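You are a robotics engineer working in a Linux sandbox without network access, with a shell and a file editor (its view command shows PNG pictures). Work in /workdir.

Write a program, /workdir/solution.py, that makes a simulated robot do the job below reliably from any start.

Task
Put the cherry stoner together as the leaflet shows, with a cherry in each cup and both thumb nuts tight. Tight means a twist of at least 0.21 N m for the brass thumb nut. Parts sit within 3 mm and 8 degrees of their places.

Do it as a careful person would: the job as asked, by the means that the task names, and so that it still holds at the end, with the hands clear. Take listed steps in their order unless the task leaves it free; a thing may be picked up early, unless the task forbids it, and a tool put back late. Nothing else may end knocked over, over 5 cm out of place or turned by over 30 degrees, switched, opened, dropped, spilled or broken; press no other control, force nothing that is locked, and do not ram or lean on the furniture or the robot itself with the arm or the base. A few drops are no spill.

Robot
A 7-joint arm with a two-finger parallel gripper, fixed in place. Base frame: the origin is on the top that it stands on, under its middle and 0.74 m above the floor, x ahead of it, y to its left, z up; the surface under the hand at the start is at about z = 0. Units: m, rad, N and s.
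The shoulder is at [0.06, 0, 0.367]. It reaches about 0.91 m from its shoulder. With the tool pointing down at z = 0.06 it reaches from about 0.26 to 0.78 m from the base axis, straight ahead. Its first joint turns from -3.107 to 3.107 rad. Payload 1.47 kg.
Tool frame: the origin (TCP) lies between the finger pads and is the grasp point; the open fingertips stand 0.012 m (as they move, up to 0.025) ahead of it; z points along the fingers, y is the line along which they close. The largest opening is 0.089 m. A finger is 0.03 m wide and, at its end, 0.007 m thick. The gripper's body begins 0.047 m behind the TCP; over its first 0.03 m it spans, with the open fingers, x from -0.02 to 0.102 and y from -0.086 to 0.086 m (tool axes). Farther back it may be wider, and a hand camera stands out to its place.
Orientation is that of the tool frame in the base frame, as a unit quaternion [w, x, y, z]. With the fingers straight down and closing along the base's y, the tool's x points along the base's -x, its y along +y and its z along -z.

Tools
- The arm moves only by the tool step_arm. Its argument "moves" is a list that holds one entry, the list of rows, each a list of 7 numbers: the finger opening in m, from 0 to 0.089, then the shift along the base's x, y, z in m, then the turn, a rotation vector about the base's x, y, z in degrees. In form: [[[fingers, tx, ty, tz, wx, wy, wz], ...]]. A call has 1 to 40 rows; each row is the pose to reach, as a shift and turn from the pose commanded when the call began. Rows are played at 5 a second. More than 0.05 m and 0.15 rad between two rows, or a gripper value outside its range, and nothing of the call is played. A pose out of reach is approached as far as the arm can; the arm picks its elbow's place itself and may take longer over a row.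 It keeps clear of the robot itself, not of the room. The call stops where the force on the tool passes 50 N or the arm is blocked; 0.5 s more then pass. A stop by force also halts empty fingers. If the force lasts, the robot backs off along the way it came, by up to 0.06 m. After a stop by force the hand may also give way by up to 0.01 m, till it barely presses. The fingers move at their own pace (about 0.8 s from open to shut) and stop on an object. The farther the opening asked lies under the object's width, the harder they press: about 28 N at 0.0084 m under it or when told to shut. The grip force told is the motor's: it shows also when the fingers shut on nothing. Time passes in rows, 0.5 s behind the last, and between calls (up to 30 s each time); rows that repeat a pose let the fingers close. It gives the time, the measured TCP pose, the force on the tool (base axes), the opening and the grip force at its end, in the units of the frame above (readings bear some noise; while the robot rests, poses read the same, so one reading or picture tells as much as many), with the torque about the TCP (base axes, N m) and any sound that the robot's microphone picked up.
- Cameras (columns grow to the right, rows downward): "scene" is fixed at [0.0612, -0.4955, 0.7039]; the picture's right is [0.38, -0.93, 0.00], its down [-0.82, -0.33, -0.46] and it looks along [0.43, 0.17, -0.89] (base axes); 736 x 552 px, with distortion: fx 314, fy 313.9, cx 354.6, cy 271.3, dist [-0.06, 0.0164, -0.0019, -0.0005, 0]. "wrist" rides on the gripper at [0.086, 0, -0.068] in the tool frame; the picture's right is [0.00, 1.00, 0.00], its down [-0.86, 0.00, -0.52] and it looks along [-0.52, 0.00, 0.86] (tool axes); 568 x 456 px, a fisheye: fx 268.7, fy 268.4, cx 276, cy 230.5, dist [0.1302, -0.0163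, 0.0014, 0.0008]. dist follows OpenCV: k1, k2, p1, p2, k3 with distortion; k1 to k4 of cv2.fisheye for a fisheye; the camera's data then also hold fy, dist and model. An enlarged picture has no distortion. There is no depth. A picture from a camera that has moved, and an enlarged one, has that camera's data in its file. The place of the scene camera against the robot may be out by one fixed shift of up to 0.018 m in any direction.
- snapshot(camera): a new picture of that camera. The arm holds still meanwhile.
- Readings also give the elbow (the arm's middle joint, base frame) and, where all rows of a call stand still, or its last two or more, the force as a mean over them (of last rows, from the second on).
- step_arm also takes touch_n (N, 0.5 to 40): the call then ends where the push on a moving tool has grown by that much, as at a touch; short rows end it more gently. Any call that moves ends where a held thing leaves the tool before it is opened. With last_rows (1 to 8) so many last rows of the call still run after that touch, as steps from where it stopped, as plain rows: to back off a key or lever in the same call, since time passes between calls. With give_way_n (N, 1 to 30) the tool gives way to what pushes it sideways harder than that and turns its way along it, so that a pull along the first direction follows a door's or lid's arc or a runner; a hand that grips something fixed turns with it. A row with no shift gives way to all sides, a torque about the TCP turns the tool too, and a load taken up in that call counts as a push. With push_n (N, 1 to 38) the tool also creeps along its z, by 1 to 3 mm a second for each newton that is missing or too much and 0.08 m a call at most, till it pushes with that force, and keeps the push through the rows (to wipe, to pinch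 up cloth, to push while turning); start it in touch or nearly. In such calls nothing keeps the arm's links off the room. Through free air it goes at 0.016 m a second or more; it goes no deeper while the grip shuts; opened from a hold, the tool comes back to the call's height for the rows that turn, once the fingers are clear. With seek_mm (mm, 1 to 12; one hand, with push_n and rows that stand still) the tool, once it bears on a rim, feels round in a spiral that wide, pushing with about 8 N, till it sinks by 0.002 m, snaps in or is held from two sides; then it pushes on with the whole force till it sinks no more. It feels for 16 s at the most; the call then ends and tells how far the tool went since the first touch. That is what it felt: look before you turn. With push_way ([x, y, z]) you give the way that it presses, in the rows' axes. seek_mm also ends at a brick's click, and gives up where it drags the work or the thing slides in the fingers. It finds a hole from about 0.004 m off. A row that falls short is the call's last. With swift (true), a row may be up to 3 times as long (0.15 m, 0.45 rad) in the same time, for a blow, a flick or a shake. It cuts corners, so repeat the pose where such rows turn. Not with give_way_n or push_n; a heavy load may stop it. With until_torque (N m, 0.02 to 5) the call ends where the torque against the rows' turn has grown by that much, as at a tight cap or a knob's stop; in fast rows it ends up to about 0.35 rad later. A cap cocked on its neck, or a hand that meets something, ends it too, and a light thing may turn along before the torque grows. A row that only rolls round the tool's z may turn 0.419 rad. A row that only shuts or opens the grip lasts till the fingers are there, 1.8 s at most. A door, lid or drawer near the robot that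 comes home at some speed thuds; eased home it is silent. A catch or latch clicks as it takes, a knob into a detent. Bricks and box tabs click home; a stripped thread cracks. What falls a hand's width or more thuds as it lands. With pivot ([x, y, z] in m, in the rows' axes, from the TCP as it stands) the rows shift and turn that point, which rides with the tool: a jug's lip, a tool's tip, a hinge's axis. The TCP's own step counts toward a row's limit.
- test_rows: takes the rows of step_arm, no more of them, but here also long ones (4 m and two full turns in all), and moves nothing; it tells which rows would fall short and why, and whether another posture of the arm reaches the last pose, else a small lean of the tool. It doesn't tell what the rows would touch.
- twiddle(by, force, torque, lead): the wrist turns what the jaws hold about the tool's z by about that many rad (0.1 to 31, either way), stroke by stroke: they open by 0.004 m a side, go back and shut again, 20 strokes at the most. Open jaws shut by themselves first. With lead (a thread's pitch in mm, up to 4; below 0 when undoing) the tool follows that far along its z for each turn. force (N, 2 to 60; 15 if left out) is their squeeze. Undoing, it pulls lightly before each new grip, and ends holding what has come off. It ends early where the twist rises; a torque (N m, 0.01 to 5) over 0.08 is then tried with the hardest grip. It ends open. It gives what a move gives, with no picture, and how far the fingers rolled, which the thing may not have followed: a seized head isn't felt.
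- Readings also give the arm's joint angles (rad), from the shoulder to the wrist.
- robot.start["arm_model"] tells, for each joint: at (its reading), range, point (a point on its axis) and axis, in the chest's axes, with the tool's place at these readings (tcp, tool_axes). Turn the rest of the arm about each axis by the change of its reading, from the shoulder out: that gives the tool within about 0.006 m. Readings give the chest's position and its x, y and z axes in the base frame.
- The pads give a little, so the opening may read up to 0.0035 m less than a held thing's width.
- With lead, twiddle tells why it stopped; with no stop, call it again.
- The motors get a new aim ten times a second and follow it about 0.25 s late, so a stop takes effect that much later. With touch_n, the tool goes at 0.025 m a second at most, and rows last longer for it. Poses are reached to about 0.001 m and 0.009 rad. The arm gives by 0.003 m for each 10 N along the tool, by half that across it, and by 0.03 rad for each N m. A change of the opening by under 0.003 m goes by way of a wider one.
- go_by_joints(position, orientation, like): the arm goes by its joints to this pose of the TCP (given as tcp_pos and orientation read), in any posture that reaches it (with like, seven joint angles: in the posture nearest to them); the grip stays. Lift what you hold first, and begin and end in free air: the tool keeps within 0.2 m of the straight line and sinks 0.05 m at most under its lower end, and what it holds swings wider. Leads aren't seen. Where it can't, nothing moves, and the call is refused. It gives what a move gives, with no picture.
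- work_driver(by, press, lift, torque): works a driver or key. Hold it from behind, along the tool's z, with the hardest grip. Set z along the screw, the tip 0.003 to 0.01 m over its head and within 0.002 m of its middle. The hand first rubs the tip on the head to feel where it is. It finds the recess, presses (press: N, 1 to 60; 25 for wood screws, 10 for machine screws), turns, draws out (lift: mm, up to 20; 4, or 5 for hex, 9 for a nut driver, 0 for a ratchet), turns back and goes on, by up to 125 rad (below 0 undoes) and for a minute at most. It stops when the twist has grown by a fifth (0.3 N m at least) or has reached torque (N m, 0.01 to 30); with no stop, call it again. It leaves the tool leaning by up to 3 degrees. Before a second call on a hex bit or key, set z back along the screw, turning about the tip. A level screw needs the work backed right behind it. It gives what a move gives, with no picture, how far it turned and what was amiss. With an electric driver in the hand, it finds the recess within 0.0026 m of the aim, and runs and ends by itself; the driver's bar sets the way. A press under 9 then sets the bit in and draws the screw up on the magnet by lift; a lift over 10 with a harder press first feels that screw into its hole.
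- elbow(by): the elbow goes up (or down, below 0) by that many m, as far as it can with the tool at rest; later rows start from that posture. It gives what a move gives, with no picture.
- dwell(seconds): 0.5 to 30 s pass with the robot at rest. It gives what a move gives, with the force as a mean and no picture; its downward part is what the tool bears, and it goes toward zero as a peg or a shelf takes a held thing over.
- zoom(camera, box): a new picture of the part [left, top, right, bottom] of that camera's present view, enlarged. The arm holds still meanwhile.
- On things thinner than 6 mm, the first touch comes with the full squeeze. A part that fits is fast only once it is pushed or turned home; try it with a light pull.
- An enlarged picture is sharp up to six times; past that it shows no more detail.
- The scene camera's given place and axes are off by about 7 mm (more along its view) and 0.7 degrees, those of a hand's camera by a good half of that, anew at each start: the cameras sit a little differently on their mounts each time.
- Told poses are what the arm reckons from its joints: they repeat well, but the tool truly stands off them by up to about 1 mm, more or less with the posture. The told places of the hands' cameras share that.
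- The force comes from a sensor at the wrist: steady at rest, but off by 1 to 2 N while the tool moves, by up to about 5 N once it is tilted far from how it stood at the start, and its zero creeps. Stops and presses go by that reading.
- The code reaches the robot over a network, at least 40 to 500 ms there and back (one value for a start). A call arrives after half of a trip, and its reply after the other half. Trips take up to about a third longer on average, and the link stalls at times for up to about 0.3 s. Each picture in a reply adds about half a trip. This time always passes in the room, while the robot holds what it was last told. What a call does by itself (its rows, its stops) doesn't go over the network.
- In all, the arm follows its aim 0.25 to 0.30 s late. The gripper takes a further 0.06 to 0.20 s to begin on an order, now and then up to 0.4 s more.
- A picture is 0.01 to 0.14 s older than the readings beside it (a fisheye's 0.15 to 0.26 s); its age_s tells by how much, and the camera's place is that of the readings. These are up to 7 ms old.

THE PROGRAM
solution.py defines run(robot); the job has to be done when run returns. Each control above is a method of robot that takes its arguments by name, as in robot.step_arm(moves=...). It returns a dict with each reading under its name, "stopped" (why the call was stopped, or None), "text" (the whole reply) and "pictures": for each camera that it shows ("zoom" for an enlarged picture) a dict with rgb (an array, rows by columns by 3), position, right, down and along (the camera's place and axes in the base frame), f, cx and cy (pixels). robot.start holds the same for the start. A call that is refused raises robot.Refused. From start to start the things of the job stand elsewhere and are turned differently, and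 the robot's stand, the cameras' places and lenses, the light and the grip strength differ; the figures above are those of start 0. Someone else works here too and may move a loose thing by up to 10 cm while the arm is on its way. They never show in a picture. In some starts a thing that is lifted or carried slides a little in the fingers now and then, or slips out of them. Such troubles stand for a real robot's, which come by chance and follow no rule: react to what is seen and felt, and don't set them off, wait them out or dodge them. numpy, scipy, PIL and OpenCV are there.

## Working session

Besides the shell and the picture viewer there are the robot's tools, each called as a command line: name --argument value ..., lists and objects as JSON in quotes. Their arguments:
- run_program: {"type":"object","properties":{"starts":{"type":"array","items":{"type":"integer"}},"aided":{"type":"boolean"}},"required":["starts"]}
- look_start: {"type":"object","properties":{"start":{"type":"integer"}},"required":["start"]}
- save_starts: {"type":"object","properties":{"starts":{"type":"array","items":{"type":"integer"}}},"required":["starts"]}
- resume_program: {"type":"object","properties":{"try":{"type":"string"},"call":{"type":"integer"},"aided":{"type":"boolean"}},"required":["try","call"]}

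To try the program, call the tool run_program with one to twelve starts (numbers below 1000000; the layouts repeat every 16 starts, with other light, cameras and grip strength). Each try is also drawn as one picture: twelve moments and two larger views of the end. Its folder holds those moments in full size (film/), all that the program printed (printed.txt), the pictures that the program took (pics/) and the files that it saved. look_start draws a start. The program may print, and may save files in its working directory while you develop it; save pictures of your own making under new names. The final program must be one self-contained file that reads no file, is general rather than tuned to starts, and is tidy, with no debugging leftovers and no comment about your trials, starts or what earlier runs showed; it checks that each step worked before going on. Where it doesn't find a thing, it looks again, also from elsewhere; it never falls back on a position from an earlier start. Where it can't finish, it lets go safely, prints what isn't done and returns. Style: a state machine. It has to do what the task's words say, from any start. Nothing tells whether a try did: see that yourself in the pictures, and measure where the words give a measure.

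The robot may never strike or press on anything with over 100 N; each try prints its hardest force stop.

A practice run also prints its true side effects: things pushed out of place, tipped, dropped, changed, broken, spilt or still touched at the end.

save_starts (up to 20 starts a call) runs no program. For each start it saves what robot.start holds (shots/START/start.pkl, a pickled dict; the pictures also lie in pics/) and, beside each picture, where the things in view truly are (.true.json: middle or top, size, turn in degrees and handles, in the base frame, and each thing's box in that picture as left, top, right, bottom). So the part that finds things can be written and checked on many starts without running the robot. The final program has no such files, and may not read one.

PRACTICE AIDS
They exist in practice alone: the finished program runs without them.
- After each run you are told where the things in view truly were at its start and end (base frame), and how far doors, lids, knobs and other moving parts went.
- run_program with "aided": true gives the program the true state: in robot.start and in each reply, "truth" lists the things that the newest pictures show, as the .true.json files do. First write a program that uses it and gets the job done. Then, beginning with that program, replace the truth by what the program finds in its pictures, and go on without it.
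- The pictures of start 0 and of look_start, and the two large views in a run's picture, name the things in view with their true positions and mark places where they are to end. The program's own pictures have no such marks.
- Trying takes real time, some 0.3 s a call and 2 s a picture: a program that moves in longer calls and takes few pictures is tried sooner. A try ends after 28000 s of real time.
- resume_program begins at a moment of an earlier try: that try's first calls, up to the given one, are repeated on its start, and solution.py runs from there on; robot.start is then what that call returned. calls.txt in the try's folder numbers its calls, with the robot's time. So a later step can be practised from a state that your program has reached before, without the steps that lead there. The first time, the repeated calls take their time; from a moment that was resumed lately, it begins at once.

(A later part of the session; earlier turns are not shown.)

run_program --starts '[160,161,163,176,177,179,192,193,195,208]' --aided true

```text
start 160: the program ran to its end; ended at 199 s after 125 calls; force stops 0; side effects: none; picture: runs/026_start160/film.png
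truly, at the start (base frame, m): white stone tub middle [0.625, -0.074, 0.018], turned 167.0 degrees; white cup plate middle [0.584, -0.38, 0.012], turned 176.0 degrees; ripe cherry middle [0.23, -0.217, 0.014], turned -148.0 degrees; ripe cherry middle [0.187, -0.244, 0.014], turned -81.0 degrees; ripe cherry middle [0.145, -0.27, 0.014], turned -14.0 degrees; ripe cherry middle [0.206, -0.171, 0.014], turned 53.0 degrees; ripe cherry middle [0.16, -0.197, 0.014], turned 120.0 degrees; ripe cherry middle [0.115, -0.225, 0.014], turned -173.0 degrees; clear splash guard middle [0.772, -0.411, 0.014], turned -175.0 degrees; red punch head middle [0.316, -0.387, 0.038], turned 175.0 degrees; coil spring middle [0.103, -0.468, 0.007], turned 9.0 degrees; coil spring middle [0.151, -0.491, 0.025], turned 150.0 degrees; brass thumb nut middle [0.481, -0.222, 0.018], turned 123.0 degrees; brass thumb nut middle [0.13, -0.161, 0.008], turned 20.0 degrees
truly, at the end (base frame, m): white stone tub middle [0.625, -0.074, 0.018], turned 167.0 degrees; white cup plate middle [0.584, -0.38, 0.012], turned 176.0 degrees; ripe cherry middle [0.232, -0.216, 0.014], turned -152.0 degrees; ripe cherry middle [0.189, -0.242, 0.014], turned -85.0 degrees; ripe cherry middle [0.148, -0.268, 0.014], turned -22.0 degrees; ripe cherry middle [0.206, -0.172, 0.014], turned 56.0 degrees; ripe cherry middle [0.16, -0.195, 0.014], turned 118.0 degrees; ripe cherry middle [0.118, -0.222, 0.014], turned -174.0 degrees; clear splash guard middle [0.772, -0.411, 0.014], turned -175.0 degrees; red punch head middle [0.316, -0.387, 0.038], turned 175.0 degrees; coil spring middle [0.103, -0.468, 0.007], turned 9.0 degrees; coil spring middle [0.151, -0.491, 0.025], turned 150.0 degrees; brass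 thumb nut middle [0.481, -0.222, 0.018], turned 123.0 degrees; brass thumb nut middle [0.13, -0.161, 0.008], turned 20.0 degrees; shallow cherry dish middle [0.176, -0.219, 0.006], turned -149.0 degrees; cherry glaze bottle middle [-0.005, -0.29, 0.064], turned -172.0 degrees

start 161: the program ran to its end; ended at 151 s after 106 calls; force stops 0; side effects: none; picture: runs/026_start161/film.png
truly, at the start (base frame, m): white stone tub middle [0.552, 0.302, 0.018], turned -69.0 degrees; white cup plate middle [0.621, 0.082, 0.012], turned 33.0 degrees; ripe cherry middle [0.336, -0.068, 0.014], turned -135.0 degrees; ripe cherry middle [0.301, -0.105, 0.014], turned -68.0 degrees; ripe cherry middle [0.266, -0.14, 0.014], turned -1.0 degrees; ripe cherry middle [0.302, -0.029, 0.014], turned 66.0 degrees; ripe cherry middle [0.264, -0.065, 0.014], turned 133.0 degrees; ripe cherry middle [0.227, -0.103, 0.014], turned -160.0 degrees; clear splash guard middle [0.786, 0.2, 0.014], turned -128.0 degrees; red punch head middle [0.442, -0.087, 0.038], turned -139.0 degrees; coil spring middle [0.464, -0.177, 0.025], turned 170.0 degrees; coil spring middle [0.469, 0.012, 0.007], turned -137.0 degrees; brass thumb nut middle [0.412, -0.277, 0.008], turned -61.0 degrees; brass thumb nut middle [0.255, 0.017, 0.008], turned -146.0 degrees; stoner leaflet middle [0.685, -0.134, 0.133], turned -135.0 degrees; peg board middle [0.338, -0.228, 0.013], turned -135.0 degrees
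truly, at the end (base frame, m): white stone tub middle [0.552, 0.302, 0.018], turned -69.0 degrees; white cup plate middle [0.621, 0.082, 0.012], turned 33.0 degrees; ripe cherry middle [0.335, -0.067, 0.014], turned -132.0 degrees; ripe cherry middle [0.301, -0.105, 0.014], turned -65.0 degrees; ripe cherry middle [0.266, -0.14, 0.014], turned -1.0 degrees; ripe cherry middle [0.302, -0.03, 0.014], turned 69.0 degrees; ripe cherry middle [0.264, -0.065, 0.014], turned 134.0 degrees; ripe cherry middle [0.227, -0.103, 0.014], turned -159.0 degrees; clear splash guard middle [0.786, 0.2, 0.014], turned -128.0 degrees; red punch head middle [0.442, -0.087, 0.038], turned -139.0 degrees; coil spring middle [0.464, -0.177, 0.025], turned 170.0 degrees; coil spring middle [0.469, 0.012, 0.007], turned -137.0 degrees; brass thumb nut middle [0.412, -0.277, 0.008], turned -61.0 degrees; brass thumb nut middle [0.255, 0.017, 0.008], turned -146.0 degrees; shallow cherry dish middle [0.283, -0.085, 0.006], turned -135.0 degrees; peg board middle [0.338, -0.228, 0.013], turned -135.0 degrees

start 163: the program ran to its end; ended at 248 s after 149 calls; force stops 0; side effects: none; picture: runs/026_start163/film.png
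truly, at the start (base frame, m): white stone tub middle [0.69, -0.198, 0.018], turned 85.0 degrees; white cup plate middle [0.544, -0.376, 0.012], turned -177.0 degrees; ripe cherry middle [0.2, -0.242, 0.014], turned 171.0 degrees; ripe cherry middle [0.149, -0.235, 0.014], turned -122.0 degrees; ripe cherry middle [0.1, -0.227, 0.014], turned -55.0 degrees; ripe cherry middle [0.21, -0.191, 0.014], turned 12.0 degrees; ripe cherry middle [0.159, -0.182, 0.014], turned 79.0 degrees; ripe cherry middle [0.107, -0.174, 0.014], turned 146.0 degrees; clear splash guard middle [0.747, -0.417, 0.014], turned -169.0 degrees; red punch head middle [0.315, -0.396, 0.038], turned -176.0 degrees; coil spring middle [0.004, -0.371, 0.025], turned 27.0 degrees; coil spring middle [0.379, -0.312, 0.007], turned 179.0 degrees; brass thumb nut middle [0.406, -0.204, 0.018], turned 144.0 degrees; brass thumb nut middle [0.086, -0.511, 0.008], turned 107.0 degrees; stoner leaflet middle [0.44, -0.554, 0.133], turned -177.0 degrees; shallow cherry dish middle [0.154, -0.209, 0.006], turned 171.0 degrees
truly, at the end (base frame, m): white stone tub middle [0.69, -0.198, 0.018], turned 85.0 degrees; white cup plate middle [0.544, -0.376, 0.012], turned -177.0 degrees; ripe cherry middle [0.197, -0.241, 0.014], turned 172.0 degrees; ripe cherry middle [0.147, -0.235, 0.014], turned -120.0 degrees; ripe cherry middle [0.098, -0.227, 0.014], turned -56.0 degrees; ripe cherry middle [0.207, -0.19, 0.014], turned 15.0 degrees; ripe cherry middle [0.155, -0.179, 0.014], turned 78.0 degrees; ripe cherry middle [0.107, -0.174, 0.014], turned 141.0 degrees; clear splash guard middle [0.747, -0.417, 0.014], turned -169.0 degrees; red punch head middle [0.315, -0.396, 0.038], turned -176.0 degrees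; coil spring middle [0.004, -0.371, 0.025], turned 27.0 degrees; coil spring middle [0.379, -0.312, 0.007], turned 179.0 degrees; brass thumb nut middle [0.406, -0.204, 0.018], turned 144.0 degrees; brass thumb nut middle [0.086, -0.511, 0.008], turned 107.0 degrees; shallow cherry dish middle [0.152, -0.208, 0.006], turned 171.0 degrees; cherry glaze bottle middle [-0.005, -0.29, 0.064], turned -172.0 degrees

start 176: the program ran to its end; ended at 182 s after 119 calls; force stops 0; side effects: cs cherry2 broken; picture: runs/026_start176/film.png
truly, at the start (base frame, m): white stone tub middle [0.625, -0.074, 0.018], turned 167.0 degrees; white cup plate middle [0.584, -0.38, 0.012], turned 176.0 degrees; ripe cherry middle [0.23, -0.217, 0.014], turned -148.0 degrees; ripe cherry middle [0.187, -0.244, 0.014], turned -81.0 degrees; ripe cherry middle [0.145, -0.27, 0.014], turned -14.0 degrees; ripe cherry middle [0.206, -0.171, 0.014], turned 53.0 degrees; ripe cherry middle [0.16, -0.197, 0.014], turned 120.0 degrees; ripe cherry middle [0.115, -0.225, 0.014], turned -173.0 degrees; clear splash guard middle [0.772, -0.411, 0.014], turned -175.0 degrees; red punch head middle [0.316, -0.387, 0.038], turned 175.0 degrees; coil spring middle [0.103, -0.468, 0.007], turned 9.0 degrees; coil spring middle [0.151, -0.491, 0.025], turned 150.0 degrees; brass thumb nut middle [0.481, -0.222, 0.018], turned 123.0 degrees; brass thumb nut middle [0.13, -0.161, 0.008], turned 20.0 degrees; peg board middle [0.083, -0.388, 0.013], turned -172.0 degrees; cherry glaze bottle middle [-0.005, -0.29, 0.064], turned -172.0 degrees
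truly, at the end (base frame, m): white stone tub middle [0.625, -0.074, 0.018], turned 167.0 degrees; white cup plate middle [0.584, -0.38, 0.012], turned 176.0 degrees; ripe cherry middle [0.232, -0.216, 0.014], turned -153.0 degrees; ripe cherry middle [0.189, -0.243, 0.014], turned -84.0 degrees; ripe cherry middle [0.148, -0.268, 0.014], turned -21.0 degrees; ripe cherry middle [0.207, -0.173, 0.014], turned 55.0 degrees; ripe cherry middle [0.161, -0.196, 0.014], turned 118.0 degrees; ripe cherry middle [0.118, -0.223, 0.014], turned -174.0 degrees; clear splash guard middle [0.772, -0.411, 0.014], turned -175.0 degrees; red punch head middle [0.316, -0.387, 0.038], turned 175.0 degrees; coil spring middle [0.103, -0.468, 0.007], turned 9.0 degrees; coil spring middle [0.151, -0.491, 0.025], turned 150.0 degrees; brass thumb nut middle [0.481, -0.222, 0.018], turned 123.0 degrees; brass thumb nut middle [0.13, -0.161, 0.008], turned 20.0 degrees; shallow cherry dish middle [0.177, -0.219, 0.006], turned -149.0 degrees; cherry glaze bottle middle [-0.005, -0.29, 0.064], turned -172.0 degrees

start 177: the program ran to its end; ended at 223 s after 141 calls; force stops 0; side effects: cs cherry2 broken; cs cherry4 broken; picture: runs/026_start177/film.png
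truly, at the start (base frame, m): white stone tub middle [0.552, 0.302, 0.018], turned -69.0 degrees; white cup plate middle [0.621, 0.082, 0.012], turned 33.0 degrees; ripe cherry middle [0.336, -0.068, 0.014], turned -135.0 degrees; ripe cherry middle [0.301, -0.105, 0.014], turned -68.0 degrees; ripe cherry middle [0.266, -0.14, 0.014], turned -1.0 degrees; ripe cherry middle [0.302, -0.029, 0.014], turned 66.0 degrees; ripe cherry middle [0.264, -0.065, 0.014], turned 133.0 degrees; ripe cherry middle [0.227, -0.103, 0.014], turned -160.0 degrees; clear splash guard middle [0.786, 0.2, 0.014], turned -128.0 degrees; red punch head middle [0.442, -0.087, 0.038], turned -139.0 degrees; coil spring middle [0.464, -0.177, 0.025], turned 170.0 degrees; coil spring middle [0.469, 0.012, 0.007], turned -137.0 degrees; brass thumb nut middle [0.412, -0.277, 0.008], turned -61.0 degrees; brass thumb nut middle [0.255, 0.017, 0.008], turned -146.0 degrees; peg board middle [0.338, -0.228, 0.013], turned -135.0 degrees; stoner leaflet middle [0.685, -0.134, 0.133], turned -135.0 degrees
truly, at the end (base frame, m): white stone tub middle [0.552, 0.302, 0.018], turned -69.0 degrees; white cup plate middle [0.621, 0.082, 0.012], turned 33.0 degrees; ripe cherry middle [0.335, -0.067, 0.014], turned -133.0 degrees; ripe cherry middle [0.302, -0.105, 0.014], turned -66.0 degrees; ripe cherry middle [0.266, -0.141, 0.014], turned -1.0 degrees; ripe cherry middle [0.303, -0.029, 0.014], turned 65.0 degrees; ripe cherry middle [0.264, -0.065, 0.014], turned 132.0 degrees; ripe cherry middle [0.227, -0.103, 0.014], turned -158.0 degrees; clear splash guard middle [0.786, 0.2, 0.014], turned -128.0 degrees; red punch head middle [0.442, -0.087, 0.038], turned -139.0 degrees; coil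 spring middle [0.464, -0.177, 0.025], turned 170.0 degrees; coil spring middle [0.469, 0.012, 0.007], turned -137.0 degrees; brass thumb nut middle [0.412, -0.277, 0.008], turned -61.0 degrees; brass thumb nut middle [0.255, 0.017, 0.008], turned -146.0 degrees; shallow cherry dish middle [0.283, -0.085, 0.006], turned -135.0 degrees; cherry glaze bottle middle [0.166, -0.244, 0.064], turned -127.0 degrees

start 179: the program ran to its end; ended at 211 s after 150 calls; force stops 0; side effects: none; picture: runs/026_start179/film.png
truly, at the start (base frame, m): white stone tub middle [0.69, -0.198, 0.018], turned 85.0 degrees; white cup plate middle [0.544, -0.376, 0.012], turned -177.0 degrees; ripe cherry middle [0.2, -0.242, 0.014], turned 171.0 degrees; ripe cherry middle [0.149, -0.235, 0.014], turned -122.0 degrees; ripe cherry middle [0.1, -0.227, 0.014], turned -55.0 degrees; ripe cherry middle [0.21, -0.191, 0.014], turned 12.0 degrees; ripe cherry middle [0.159, -0.182, 0.014], turned 79.0 degrees; ripe cherry middle [0.107, -0.174, 0.014], turned 146.0 degrees; clear splash guard middle [0.747, -0.417, 0.014], turned -169.0 degrees; red punch head middle [0.315, -0.396, 0.038], turned -176.0 degrees; coil spring middle [0.004, -0.371, 0.025], turned 27.0 degrees; coil spring middle [0.379, -0.312, 0.007], turned 179.0 degrees; brass thumb nut middle [0.406, -0.204, 0.018], turned 144.0 degrees; brass thumb nut middle [0.086, -0.511, 0.008], turned 107.0 degrees
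truly, at the end (base frame, m): white stone tub middle [0.69, -0.198, 0.018], turned 85.0 degrees; white cup plate middle [0.544, -0.376, 0.012], turned -177.0 degrees; ripe cherry middle [0.199, -0.24, 0.014], turned 173.0 degrees; ripe cherry middle [0.147, -0.235, 0.014], turned -120.0 degrees; ripe cherry middle [0.097, -0.225, 0.014], turned -56.0 degrees; ripe cherry middle [0.207, -0.19, 0.014], turned 15.0 degrees; ripe cherry middle [0.156, -0.18, 0.014], turned 78.0 degrees; ripe cherry middle [0.108, -0.174, 0.014], turned 140.0 degrees; clear splash guard middle [0.747, -0.417, 0.014], turned -169.0 degrees; red punch head middle [0.315, -0.396, 0.038], turned -176.0 degrees; coil spring middle [0.004, -0.371, 0.025], turned 27.0 degrees; coil spring middle [0.379, -0.312, 0.007], turned 179.0 degrees; brass thumb nut middle [0.406, -0.204, 0.018], turned 144.0 degrees; brass thumb nut middle [0.086, -0.511, 0.008], turned 107.0 degrees; shallow cherry dish middle [0.152, -0.208, 0.006], turned 171.0 degrees; cherry glaze bottle middle [-0.005, -0.29, 0.064], turned -172.0 degrees

start 192: the program ran to its end; ended at 200 s after 125 calls; force stops 0; side effects: none; picture: runs/026_start192/film.png
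truly, at the start (base frame, m): white stone tub middle [0.625, -0.074, 0.018], turned 167.0 degrees; white cup plate middle [0.584, -0.38, 0.012], turned 176.0 degrees; ripe cherry middle [0.23, -0.217, 0.014], turned -148.0 degrees; ripe cherry middle [0.187, -0.244, 0.014], turned -81.0 degrees; ripe cherry middle [0.145, -0.27, 0.014], turned -14.0 degrees; ripe cherry middle [0.206, -0.171, 0.014], turned 53.0 degrees; ripe cherry middle [0.16, -0.197, 0.014], turned 120.0 degrees; ripe cherry middle [0.115, -0.225, 0.014], turned -173.0 degrees; clear splash guard middle [0.772, -0.411, 0.014], turned -175.0 degrees; red punch head middle [0.316, -0.387, 0.038], turned 175.0 degrees; coil spring middle [0.103, -0.468, 0.007], turned 9.0 degrees; coil spring middle [0.151, -0.491, 0.025], turned 150.0 degrees; brass thumb nut middle [0.481, -0.222, 0.018], turned 123.0 degrees; brass thumb nut middle [0.13, -0.161, 0.008], turned 20.0 degrees
truly, at the end (base frame, m): white stone tub middle [0.625, -0.074, 0.018], turned 167.0 degrees; white cup plate middle [0.584, -0.38, 0.012], turned 176.0 degrees; ripe cherry middle [0.233, -0.215, 0.014], turned -154.0 degrees; ripe cherry middle [0.187, -0.244, 0.014], turned -84.0 degrees; ripe cherry middle [0.148, -0.267, 0.014], turned -18.0 degrees; ripe cherry middle [0.207, -0.171, 0.014], turned 54.0 degrees; ripe cherry middle [0.16, -0.195, 0.014], turned 118.0 degrees; ripe cherry middle [0.118, -0.222, 0.014], turned -174.0 degrees; clear splash guard middle [0.772, -0.411, 0.014], turned -175.0 degrees; red punch head middle [0.316, -0.387, 0.038], turned 175.0 degrees; coil spring middle [0.103, -0.468, 0.007], turned 9.0 degrees; coil spring middle [0.151, -0.491, 0.025], turned 150.0 degrees; brass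 thumb nut middle [0.481, -0.222, 0.018], turned 123.0 degrees; brass thumb nut middle [0.13, -0.161, 0.008], turned 20.0 degrees; shallow cherry dish middle [0.177, -0.219, 0.006], turned -149.0 degrees; cherry glaze bottle middle [-0.005, -0.29, 0.064], turned -172.0 degrees

start 193: the program ran to its end; ended at 269 s after 153 calls; force stops 0; side effects: none; picture: runs/026_start193/film.png
truly, at the start (base frame, m): white stone tub middle [0.552, 0.302, 0.018], turned -69.0 degrees; white cup plate middle [0.621, 0.082, 0.012], turned 33.0 degrees; ripe cherry middle [0.336, -0.068, 0.014], turned -135.0 degrees; ripe cherry middle [0.301, -0.105, 0.014], turned -68.0 degrees; ripe cherry middle [0.266, -0.14, 0.014], turned -1.0 degrees; ripe cherry middle [0.302, -0.029, 0.014], turned 66.0 degrees; ripe cherry middle [0.264, -0.065, 0.014], turned 133.0 degrees; ripe cherry middle [0.227, -0.103, 0.014], turned -160.0 degrees; clear splash guard middle [0.786, 0.2, 0.014], turned -128.0 degrees; red punch head middle [0.442, -0.087, 0.038], turned -139.0 degrees; coil spring middle [0.464, -0.177, 0.025], turned 170.0 degrees; coil spring middle [0.469, 0.012, 0.007], turned -137.0 degrees; brass thumb nut middle [0.412, -0.277, 0.008], turned -61.0 degrees; brass thumb nut middle [0.255, 0.017, 0.008], turned -146.0 degrees; stoner leaflet middle [0.685, -0.134, 0.133], turned -135.0 degrees; shallow cherry dish middle [0.283, -0.085, 0.006], turned -135.0 degrees
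truly, at the end (base frame, m): white stone tub middle [0.552, 0.302, 0.018], turned -69.0 degrees; white cup plate middle [0.621, 0.082, 0.012], turned 33.0 degrees; ripe cherry middle [0.335, -0.067, 0.014], turned -132.0 degrees; ripe cherry middle [0.301, -0.104, 0.014], turned -64.0 degrees; ripe cherry middle [0.266, -0.14, 0.014], turned -1.0 degrees; ripe cherry middle [0.302, -0.029, 0.014], turned 67.0 degrees; ripe cherry middle [0.265, -0.064, 0.014], turned 130.0 degrees; ripe cherry middle [0.227, -0.103, 0.014], turned -158.0 degrees; clear splash guard middle [0.786, 0.2, 0.014], turned -128.0 degrees; red punch head middle [0.442, -0.087, 0.038], turned -139.0 degrees; coil spring middle [0.464, -0.177, 0.025], turned 170.0 degrees; coil spring middle [0.469, 0.012, 0.007], turned -137.0 degrees; brass thumb nut middle [0.412, -0.277, 0.008], turned -61.0 degrees; brass thumb nut middle [0.255, 0.017, 0.008], turned -146.0 degrees; shallow cherry dish middle [0.282, -0.084, 0.006], turned -135.0 degrees; cherry glaze bottle middle [0.166, -0.244, 0.064], turned -127.0 degrees

start 195: the program ran to its end; ended at 220 s after 149 calls; force stops 0; side effects: none; picture: runs/026_start195/film.png
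truly, at the start (base frame, m): white stone tub middle [0.69, -0.198, 0.018], turned 85.0 degrees; white cup plate middle [0.544, -0.376, 0.012], turned -177.0 degrees; ripe cherry middle [0.2, -0.242, 0.014], turned 171.0 degrees; ripe cherry middle [0.149, -0.235, 0.014], turned -122.0 degrees; ripe cherry middle [0.1, -0.227, 0.014], turned -55.0 degrees; ripe cherry middle [0.21, -0.191, 0.014], turned 12.0 degrees; ripe cherry middle [0.159, -0.182, 0.014], turned 79.0 degrees; ripe cherry middle [0.107, -0.174, 0.014], turned 146.0 degrees; clear splash guard middle [0.747, -0.417, 0.014], turned -169.0 degrees; red punch head middle [0.315, -0.396, 0.038], turned -176.0 degrees; coil spring middle [0.004, -0.371, 0.025], turned 27.0 degrees; coil spring middle [0.379, -0.312, 0.007], turned 179.0 degrees; brass thumb nut middle [0.406, -0.204, 0.018], turned 144.0 degrees; brass thumb nut middle [0.086, -0.511, 0.008], turned 107.0 degrees; stoner leaflet middle [0.44, -0.554, 0.133], turned -177.0 degrees; shallow cherry dish middle [0.154, -0.209, 0.006], turned 171.0 degrees
truly, at the end (base frame, m): white stone tub middle [0.69, -0.198, 0.018], turned 85.0 degrees; white cup plate middle [0.544, -0.376, 0.012], turned -177.0 degrees; ripe cherry middle [0.199, -0.241, 0.014], turned 173.0 degrees; ripe cherry middle [0.147, -0.235, 0.014], turned -120.0 degrees; ripe cherry middle [0.099, -0.227, 0.014], turned -56.0 degrees; ripe cherry middle [0.207, -0.19, 0.014], turned 14.0 degrees; ripe cherry middle [0.156, -0.18, 0.014], turned 79.0 degrees; ripe cherry middle [0.107, -0.174, 0.014], turned 140.0 degrees; clear splash guard middle [0.747, -0.417, 0.014], turned -169.0 degrees; red punch head middle [0.315, -0.396, 0.038], turned -176.0 degrees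; coil spring middle [0.004, -0.371, 0.025], turned 27.0 degrees; coil spring middle [0.379, -0.312, 0.007], turned 179.0 degrees; brass thumb nut middle [0.406, -0.204, 0.018], turned 144.0 degrees; brass thumb nut middle [0.086, -0.511, 0.008], turned 107.0 degrees; shallow cherry dish middle [0.153, -0.208, 0.006], turned 171.0 degrees; cherry glaze bottle middle [-0.005, -0.29, 0.064], turned -172.0 degrees

start 208: the program ran to its end; ended at 207 s after 125 calls; force stops 0; side effects: cs cherry3 broken; picture: runs/026_start208/film.png
truly, at the start (base frame, m): white stone tub middle [0.625, -0.074, 0.018], turned 167.0 degrees; white cup plate middle [0.584, -0.38, 0.012], turned 176.0 degrees; ripe cherry middle [0.23, -0.217, 0.014], turned -148.0 degrees; ripe cherry middle [0.187, -0.244, 0.014], turned -81.0 degrees; ripe cherry middle [0.145, -0.27, 0.014], turned -14.0 degrees; ripe cherry middle [0.206, -0.171, 0.014], turned 53.0 degrees; ripe cherry middle [0.16, -0.197, 0.014], turned 120.0 degrees; ripe cherry middle [0.115, -0.225, 0.014], turned -173.0 degrees; clear splash guard middle [0.772, -0.411, 0.014], turned -175.0 degrees; red punch head middle [0.316, -0.387, 0.038], turned 175.0 degrees; coil spring middle [0.103, -0.468, 0.007], turned 9.0 degrees; coil spring middle [0.151, -0.491, 0.025], turned 150.0 degrees; brass thumb nut middle [0.481, -0.222, 0.018], turned 123.0 degrees; brass thumb nut middle [0.13, -0.161, 0.008], turned 20.0 degrees; cherry glaze bottle middle [-0.005, -0.29, 0.064], turned -172.0 degrees; peg board middle [0.083, -0.388, 0.013], turned -172.0 degrees
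truly, at the end (base frame, m): white stone tub middle [0.625, -0.074, 0.018], turned 167.0 degrees; white cup plate middle [0.584, -0.38, 0.012], turned 176.0 degrees; ripe cherry middle [0.232, -0.216, 0.014], turned -154.0 degrees; ripe cherry middle [0.188, -0.243, 0.014], turned -85.0 degrees; ripe cherry middle [0.145, -0.265, 0.014], turned -22.0 degrees; ripe cherry middle [0.206, -0.172, 0.014], turned 55.0 degrees; ripe cherry middle [0.161, -0.195, 0.014], turned 119.0 degrees; ripe cherry middle [0.117, -0.222, 0.014], turned -174.0 degrees; clear splash guard middle [0.772, -0.411, 0.014], turned -175.0 degrees; red punch head middle [0.316, -0.387, 0.038], turned 175.0 degrees; coil spring middle [0.103, -0.468, 0.007], turned 9.0 degrees; coil spring middle [0.151, -0.491, 0.025], turned 150.0 degrees; brass thumb nut middle [0.481, -0.222, 0.018], turned 123.0 degrees; brass thumb nut middle [0.13, -0.161, 0.008], turned 20.0 degrees; shallow cherry dish middle [0.176, -0.219, 0.006], turned -149.0 degrees; cherry glaze bottle middle [-0.005, -0.29, 0.064], turned -172.0 degrees
```

```bash
cd /workdir && cp /tmp/solution_025.py solution.py; for d in runs/026_start*; do echo $d; grep -E ' C | end' $d/log.txt | awk '{ if ($4!=k) {printf "\n  c%s:",$4; k=$4}; printf " [%s>%s %s/%s%s%s]",$6,$7,$9,$10,($12=="1"?"!":""),($13=="|"?" |"$14"/"$15:"")}' k=-1; echo; done | cut -c1-260
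```

```text
runs/026_start160

  c0: [27>20.8 22.4/2.4] [40>20.9 22.0/2.7] [27>20.5 22.4/3.3] [27>22.0 22.4/1.0] [31>20.7 22.0/3.2] [27>20.0 22.0/4.0] [27>21.7 22.4/1.3] [27>21.8 22.8/1.0] [31>21.6 22.4/2.0] [31>20.2 22.0/3.6]
  c1: [31>20.2 21.7/2.2] [27>20.2 21.7/1.6] [40>20.1 21.3/1.9] [40>20.2 21.3/3.1] [27>20.4 21.7/1.8] [31>20.1 21.3/2.9] [40>20.9 21.7/1.0] [31>20.5 21.7/2.3] [27>21.2 21.7/1.3] [31>20.6 21.7/1.7]
  c2: [27>21.8 22.8/1.7] [40>21.2 22.4/2.3!] [40>20.3 22.4/3.2] [27>20.4 22.0/2.7] [40>21.0 22.0/2.4] [31>21.0 22.4/2.4] [27>21.9 22.4/1.8] [27>21.3 22.4/0.7] [40>21.7 22.8/0.8] [31>22.1 22.8/0.4]
  c3: [40>20.2 22.4/3.4] [27>21.0 22.8/3.1] [40>21.9 23.2/1.5] [31>22.1 22.8/3.2] [27>21.9 22.8/2.2] [40>22.3 23.2/1.3] [27>22.6 23.2/1.0] [40>22.5 23.2/1.7] [27>21.6 22.8/1.8] [31>20.6 22.4/3.6]
  c4: [31>21.3 22.0/1.6] [31>20.9 22.0/2.4] [40>21.0 21.7/2.3] [27>19.6 21.7/4.2] [31>21.4 22.0/2.0] [31>19.8 21.7/3.5] [27>20.3 21.7/3.0] [27>20.3 21.7/2.7] [27>20.7 21.7/2.7] [31>20.2 21.7/2.5]
  cIndexError('list: [out>of /]
runs/026_start161

  c0: [40>21.3 23.1/3.4] [27>22.2 23.1/1.4] [31>20.9 23.1/3.1] [27>22.2 23.7/1.5] [27>23.1 23.7/0.7] [40>22.5 23.7/1.0] [27>22.0 23.1/2.1] [27>21.6 23.1/2.1] [31>22.6 23.7/0.7] [27>22.5 23.1/1.5]
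  c1: [27>20.2 22.1/2.9] [27>21.2 22.4/1.2] [27>20.7 22.4/2.8] [27>20.4 22.4/2.3] [40>21.9 22.4/1.5] [31>20.2 22.1/3.3] [40>21.7 22.4/0.9] [40>21.7 22.4/0.9] [31>20.1 22.1/2.7] [27>20.6 22.1/2.0]
  c2: [40>20.2 22.1/2.1] [31>21.1 22.1/1.8!] [40>21.5 22.1/0.9] [31>20.9 22.1/1.2] [27>20.4 21.6/2.1] [27>20.6 21.6/2.4] [31>19.5 21.6/3.4] [27>20.2 21.6/2.6] [40>21.1 22.1/1.6] [27>19.9 21.6/3.0]
  c3: [40>20.8 22.1/1.7] [40>21.5 22.1/1.2] [31>21.0 22.1/1.1] [40>20.9 22.1/1.9] [27>19.9 21.6/3.4] [31>20.7 22.1/1.4] [40>19.9 21.6/3.1] [40>20.2 21.6/3.2] [27>19.6 21.6/3.9] [27>21.3 22.1/1.8]
  cSetback("a: [was>stopped: in/row]
runs/026_start163

  c0: [31>21.3 23.2/3.3] [31>21.2 23.2/3.6] [27>21.2 23.2/2.9] [27>22.3 22.4/0.7!] [31>20.1 22.0/2.9] [40>21.6 22.0/1.5] [31>19.8 21.6/3.6] [31>20.2 21.6/3.3] [31>20.2 22.0/3.2] [27>20.0 22.0/3.0]
  c1: [27>20.2 22.4/3.7] [40>21.6 22.8/1.6] [31>20.6 22.4/4.5] [27>22.2 22.8/0.5] [40>21.2 22.4/2.9] [31>22.0 22.8/1.4] [27>21.7 22.4/2.1] [27>20.3 22.4/3.8] [27>21.1 21.6/1.4!] [40>19.4 21.2/3.0]
  c2: [27>21.8 22.0/1.2] [27>19.8 21.6/3.6] [27>20.2 21.6/2.4] [31>20.1 22.0/2.3] [40>21.5 22.0/1.8] [40>19.8 21.6/3.4] [31>20.7 22.0/2.4] [31>21.5 22.0/1.1] [31>21.3 22.0/2.0] [27>21.0 22.0/2.1]
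  c3: [27>20.8 22.4/4.0] [31>20.5 22.4/4.9] [40>22.2 22.8/2.0] [27>21.8 22.8/2.4] [31>22.3 23.2/1.1] [40>20.9 22.4/3.6] [27>20.4 22.4/3.5] [40>20.4 22.4/4.6] [40>21.7 22.8/1.9] [27>20.6 22.4/3.8]
  c4: [40>21.3 21.6/1.1] [31>19.9 21.2/3.1] [31>19.2 21.2/2.9] [31>19.2 21.2/4.1] [40>19.3 21.2/3.1] [31>20.8 21.6/1.8] [40>19.4 20.8/3.3] [31>19.9 21.2/2.8] [31>19.2 20.8/4.5] [40>20.1 21.6/1.9]
  c5: [40>21.8 22.8/1.3] [40>21.7 22.4/2.1] [27>21.4 22.4/2.5] [40>20.3 22.0/4.2] [31>20.1 22.0/4.0] [40>21.2 22.4/2.6!] [27>21.4 21.6/0.1!] [27>19.9 20.8/1.5] [27>19.2 20.4/2.3] [31>18.3 20.4/3.9]
runs/026_start176

  c0: [27>21.8 22.0/0.2!] [40>21.3 22.0/2.1] [27>21.0 21.6/1.5] [31>20.0 21.1/1.7!] [31>18.9 20.9/3.2] [31>19.5 20.9/2.8] [27>19.4 20.9/2.5] [40>18.8 20.9/3.8] [31>19.6 20.9/2.0!] [40>19.3 20.9/1.4!]
  c1: [40>21.3 21.6/0.2] [27>19.2 20.9/4.9] [31>19.7 21.1/3.2] [40>19.1 20.9/4.9] [31>20.7 21.6/2.3] [27>19.5 21.1/3.7] [31>20.8 21.6/1.5] [27>20.5 21.6/2.2] [27>19.5 21.1/3.6] [27>19.8 21.1/2.9]
  c2: [31>20.8 22.9/2.8] [27>22.0 23.1/1.6] [31>21.5 21.6/0.1!] [40>20.5 20.9/0.9!] [31>19.2 19.6/1.6!] [40>18.0 18.5/1.6!] [27>16.3 18.0/3.5]
  c3: [40>20.2 22.0/6.3] [40>21.0 22.9/3.7] [27>21.0 22.9/3.2] [27>22.0 25.3/0.7!] [31>23.6 23.1/0.1] [27>22.1 22.4/0.0] [40>21.6 21.6/0.7] [40>20.9 21.6/2.0] [31>20.6 21.6/1.9] [27>21.0 21.6/1.3]
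  c4: [27>20.8 21.6/2.7] [31>20.6 21.6/2.8] [40>20.7 21.6/3.0] [40>20.7 21.6/2.2] [31>20.6 21.6/2.2] [31>19.5 21.1/6.0] [27>20.6 21.6/3.1] [31>19.6 21.6/4.6] [40>20.4 21.6/2.6] [31>21.1 21.6/1.0!]
  cIndexError('list: [out>of /]
runs/026_start177

  c0: [40>20.8 22.8/4.8] [31>21.6 22.0/1.2!] [27>19.8 21.6/3.0] [31>20.2 21.6/3.3] [27>19.6 21.1/5.2] [31>20.4 21.6/2.5] [40>19.5 21.1/3.8] [31>19.2 21.1/5.1] [40>20.4 21.6/2.2] [31>21.1 22.0/1.6]
  c1: [27>21.3 21.1/0.3!] [40>20.8 21.1/0.4] [27>18.7 20.4/4.2] [31>18.5 20.4/5.3] [31>19.3 20.4/4.9] [31>19.7 20.9/2.3] [27>19.9 20.4/0.4!] [27>18.4 20.0/2.2] [40>19.5 20.4/1.4] [40>18.2 20.0/3.8]
  c2: [27>21.3 22.4/1.4] [31>21.3 22.4/1.9] [40>20.8 22.0/2.4] [40>20.5 21.6/0.8!] [40>19.9 20.4/1.5!] [27>19.8 20.9/1.0] [31>19.2 20.0/0.7!] [31>18.3 19.6/2.2!] [27>18.6 19.6/2.8] [31>18.2 19.6/2.8]
  c3: [40>20.2 21.6/3.0] [31>21.2 22.0/1.8] [31>21.4 22.0/0.7] [40>20.3 21.6/2.8] [27>20.7 20.4/0.2!] [31>19.7 20.0/1.3] [40>19.4 20.0/2.2] [27>19.0 20.0/2.4] [27>17.9 19.6/4.5] [40>17.8 19.6/6.0]
  c4: [27>20.8 20.4/0.1!] [40>19.8 20.0/0.7] [27>18.3 18.8/0.0!] [31>17.3 17.6/0.4!]
  c5: [27>21.3 22.0/0.8] [40>21.3 22.0/1.9] [31>20.9 21.6/2.1] [40>21.1 21.1/0.7!] [31>19.4 20.9/3.6] [31>19.0 20.0/2.8] [27>18.0 19.6/5.1] [27>17.8 19.6/3.5] [31>17.6 19.6/4.8] [40>19.4 20.0/2.0]
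runs/026_start179

  c0: [27>20.8 23.1/4.3] [31>21.8 23.1/3.8] [31>22.3 23.8/1.8] [31>23.2 23.8/1.4] [31>21.6 23.1/2.4] [27>21.0 23.1/3.6] [40>21.2 23.1/3.2] [40>21.7 23.1/2.2] [40>22.1 23.1/2.1] [27>21.6 23.8/2.2]
  c1: [27>21.8 22.8/1.1] [27>21.1 22.4/2.2] [40>20.3 22.4/3.3] [40>22.0 22.8/2.0] [31>22.2 22.8/1.4] [31>21.7 22.8/1.6] [27>21.2 22.4/2.6] [27>20.9 22.4/2.9] [31>22.0 22.8/1.5] [40>21.7 22.8/1.9]
  c2: [27>20.8 21.1/1.1!] [27>19.4 20.8/3.0] [27>20.4 21.1/1.6] [27>20.0 21.1/1.8] [31>20.5 21.1/1.2] [27>20.0 21.1/1.6] [40>20.0 21.1/2.1] [31>20.1 21.1/2.1] [27>20.1 21.1/2.2] [31>19.6 21.1/2.5]
  c3: [31>21.8 22.8/2.4] [40>21.8 22.8/2.4] [40>20.7 22.4/4.1] [40>21.6 22.8/1.9] [27>21.2 22.8/3.2] [27>22.4 23.1/1.5] [27>22.0 22.8/1.8] [27>21.2 22.4/3.6] [31>22.0 23.1/1.1] [40>22.4 23.1/1.0]
  c4: [31>21.3 21.5/0.6] [31>20.3 21.5/1.3] [40>19.9 21.5/1.5] [40>19.9 21.1/2.1] [27>19.0 21.1/4.0] [27>20.3 21.5/1.8] [31>19.3 21.1/3.3] [31>20.2 21.1/2.6!] [40>20.6 19.5/18.7 |21.1/0.6] [31>19.4 20.5/2.4]
  c5: [31>20.8 22.8/2.9] [27>20.8 22.4/2.5] [40>21.4 22.4/1.9] [31>20.2 22.1/3.8] [27>21.8 22.4/1.7] [40>21.3 22.4/2.3] [27>20.9 22.4/1.8] [40>20.8 22.4/2.4] [31>21.4 22.4/2.2] [31>20.3 22.1/3.7]
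runs/026_start192

  c0: [27>20.8 22.4/3.4] [40>21.5 22.4/1.8] [31>20.8 22.1/2.1] [40>20.0 21.6/3.5] [40>21.2 21.3/0.9!] [27>20.6 21.3/1.2] [27>20.2 21.3/1.7] [40>20.2 20.8/1.4] [40>18.6 20.3/3.3] [40>19.9 20.8/2.6]
  c1: [31>21.8 21.6/0.8] [27>19.9 21.3/2.4] [40>19.2 21.3/3.8] [40>21.0 21.6/0.8] [31>19.9 21.3/3.0] [40>19.9 21.3/2.8] [40>20.8 21.6/1.6] [40>20.5 21.3/2.1] [40>19.2 21.3/4.2] [27>20.5 21.3/1.9]
  c2: [40>20.2 22.4/4.1] [31>21.1 22.1/1.0!] [27>20.9 21.6/1.4] [27>20.5 21.6/1.6] [27>19.4 21.3/3.9] [31>20.0 21.3/4.6] [27>19.5 21.3/4.0] [31>21.0 21.6/1.5] [27>20.5 21.6/2.5] [40>21.1 21.6/1.2]
  c3: [27>20.2 22.9/4.6] [27>21.1 22.9/3.8] [27>22.1 23.1/1.3] [27>21.5 22.9/3.1] [40>22.0 21.6/0.0!] [27>19.9 20.8/2.2] [27>19.8 20.8/2.1] [31>19.3 20.8/1.9] [31>19.2 20.8/3.3] [40>18.8 20.3/4.1]
  c4: [27>21.3 22.1/2.0] [40>21.0 21.6/2.1] [40>19.5 21.3/4.5] [27>20.1 21.6/3.8] [27>21.3 22.1/1.1] [27>20.4 23.7/0.1] [40>22.9 22.9/0.0] [40>22.4 22.9/0.1] [40>21.9 21.6/0.0] [31>20.4 20.3/0.0!]
  cIndexError('list: [out>of /]
runs/026_start193

  c0: [31>21.8 23.2/2.2] [40>21.7 23.2/2.4] [31>22.7 23.6/1.2] [31>21.3 23.2/3.2] [31>21.2 23.2/3.7] [40>22.4 23.2/1.1] [31>20.9 23.2/4.0] [40>22.4 23.2/1.7] [27>22.6 22.8/0.4!] [40>22.1 22.8/1.3]
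  c1: [31>20.2 22.0/3.7] [31>21.2 22.4/2.0] [27>20.8 22.4/2.0] [27>20.2 22.0/3.8] [40>21.2 22.4/1.9] [27>20.8 22.0/2.4] [27>19.9 22.0/3.9] [27>21.7 22.4/0.4] [40>21.2 21.6/0.8!] [40>19.3 21.2/2.7]
  c2: [40>20.2 22.0/4.2] [40>21.7 22.0/1.0!] [27>20.8 22.0/1.5] [40>21.4 22.0/0.5] [31>20.9 22.0/1.8] [27>19.8 21.6/4.4] [40>20.8 22.0/1.7] [27>20.9 22.0/2.5] [27>20.5 22.0/2.2] [40>21.0 21.6/1.7!]
  c3: [40>20.2 22.0/1.8] [27>19.8 21.6/3.4] [40>19.6 21.6/2.6] [27>20.6 21.6/2.6] [40>20.1 21.6/2.5] [40>19.5 21.6/3.6] [31>19.7 21.6/2.4] [31>20.6 21.6/2.6] [40>20.6 21.6/2.4] [40>21.1 20.8/0.1!]
  c4: [31>20.2 21.6/2.6] [27>20.6 21.6/1.7] [31>21.0 21.6/1.2] [40>21.0 20.8/0.1!] [27>20.0 20.4/1.3] [31>19.3 20.4/0.8] [27>18.1 20.0/2.8] [31>18.6 20.0/2.6] [27>19.0 20.0/2.5] [31>19.5 20.4/0.9]
  c5: [31>21.3 22.0/1.9] [31>20.9 22.0/1.8] [27>20.9 22.0/2.1] [27>19.9 21.6/3.5] [40>21.2 22.0/1.5] [27>20.4 21.6/1.5] [27>21.0 22.0/1.1] [27>20.8 22.0/1.9] [27>21.4 22.0/0.9] [27>20.8 22.0/1.9]
runs/026_start195

  c0: [27>20.8 23.3/3.4] [31>22.4 23.5/2.0] [31>22.4 23.5/2.8] [40>22.6 23.5/1.8] [31>21.3 23.3/3.7] [27>22.5 23.5/1.9] [31>22.4 23.5/2.3] [40>23.0 23.5/1.4] [27>22.4 23.5/2.3] [40>22.5 22.3/0.0!]
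  c1: [27>20.2 22.3/3.0] [40>21.9 22.8/1.7] [31>20.6 22.3/3.4] [40>21.4 22.8/1.6] [31>21.7 21.6/0.1!] [40>20.7 21.1/0.9] [27>20.4 20.9/1.6] [31>19.3 20.9/2.6] [27>18.8 20.4/3.7] [27>19.6 20.9/1.2]
  c2: [27>20.8 22.1/2.7] [40>21.6 22.1/1.5] [40>20.5 22.1/2.4] [40>21.6 22.1/1.4] [27>21.0 22.1/2.0] [40>20.0 21.6/4.2] [31>21.3 22.1/1.4] [27>21.0 22.1/2.3] [27>20.6 22.1/3.0] [40>20.7 22.1/2.8]
  c3: [27>20.8 22.3/4.7] [27>21.1 22.8/3.7] [40>22.0 23.3/1.9] [40>21.7 22.8/1.8] [27>21.2 22.8/2.8] [31>22.4 23.3/1.4] [40>21.7 22.8/1.5] [40>21.7 22.8/2.0] [31>20.7 22.3/4.7] [27>22.1 23.3/1.7]
  c4: [27>21.8 22.1/0.3] [40>19.7 21.1/2.9] [40>19.7 21.1/2.8] [27>19.1 21.1/4.4] [31>20.8 21.6/0.9] [27>19.3 21.1/3.4] [31>19.1 20.9/4.5] [31>20.7 21.6/1.0] [27>20.4 21.1/1.6] [27>18.9 21.1/4.4]
  c5: [31>21.8 22.8/2.3] [27>21.3 22.8/2.5] [27>20.7 22.3/2.7] [31>20.8 22.3/2.5] [31>20.2 22.1/3.6] [31>20.2 22.3/3.0] [27>21.4 22.3/2.0] [27>20.8 22.3/1.8] [40>20.1 21.6/3.8] [40>21.3 22.3/1.8]
runs/026_start208

  c0: [27>20.8 22.4/2.1] [40>21.9 22.4/0.8] [31>21.7 22.4/2.1] [31>20.3 22.1/3.7] [40>21.3 22.4/2.0] [40>21.3 22.4/3.0] [40>22.0 22.4/0.5] [31>19.9 22.1/3.2] [27>21.2 22.1/1.1!] [40>20.4 21.1/4.1]
  c1: [40>21.8 22.1/1.0] [40>20.4 20.5/0.4!] [27>18.3 19.5/2.6] [40>18.0 19.8/2.9] [40>18.4 19.5/3.0] [40>17.5 19.5/3.9] [31>17.6 19.5/3.3] [40>18.6 19.2/2.0!] [31>17.0 19.2/3.9] [27>18.4 19.5/1.8]
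  c2: [40>20.8 22.7/2.8] [31>22.3 22.7/1.1] [31>20.4 22.4/3.3] [31>20.4 22.4/3.1] [27>20.4 22.1/5.5] [31>20.4 22.4/4.3] [40>22.1 22.7/1.6] [40>21.1 22.4/2.0] [27>20.2 22.1/4.3] [40>21.8 22.4/1.3]
  c3: [31>21.3 22.7/3.1] [27>21.8 22.1/0.1!] [31>19.7 20.8/3.4] [40>18.8 20.8/4.9] [40>20.6 20.5/1.0!] [31>18.2 19.8/2.9] [31>19.4 20.5/1.3] [27>18.3 19.8/4.1] [27>19.0 19.5/1.7!] [40>17.3 19.2/4.4]
  c4: [27>20.8 21.8/2.5] [31>19.7 21.8/3.8] [40>21.0 22.1/1.1] [31>21.4 22.1/0.8] [27>20.9 21.8/3.4] [40>19.8 21.8/4.2] [31>20.5 21.8/3.3] [27>21.4 22.1/1.5] [40>19.9 21.8/3.5] [27>21.4 22.1/1.7]
  cIndexError('list: [out>of /]
```

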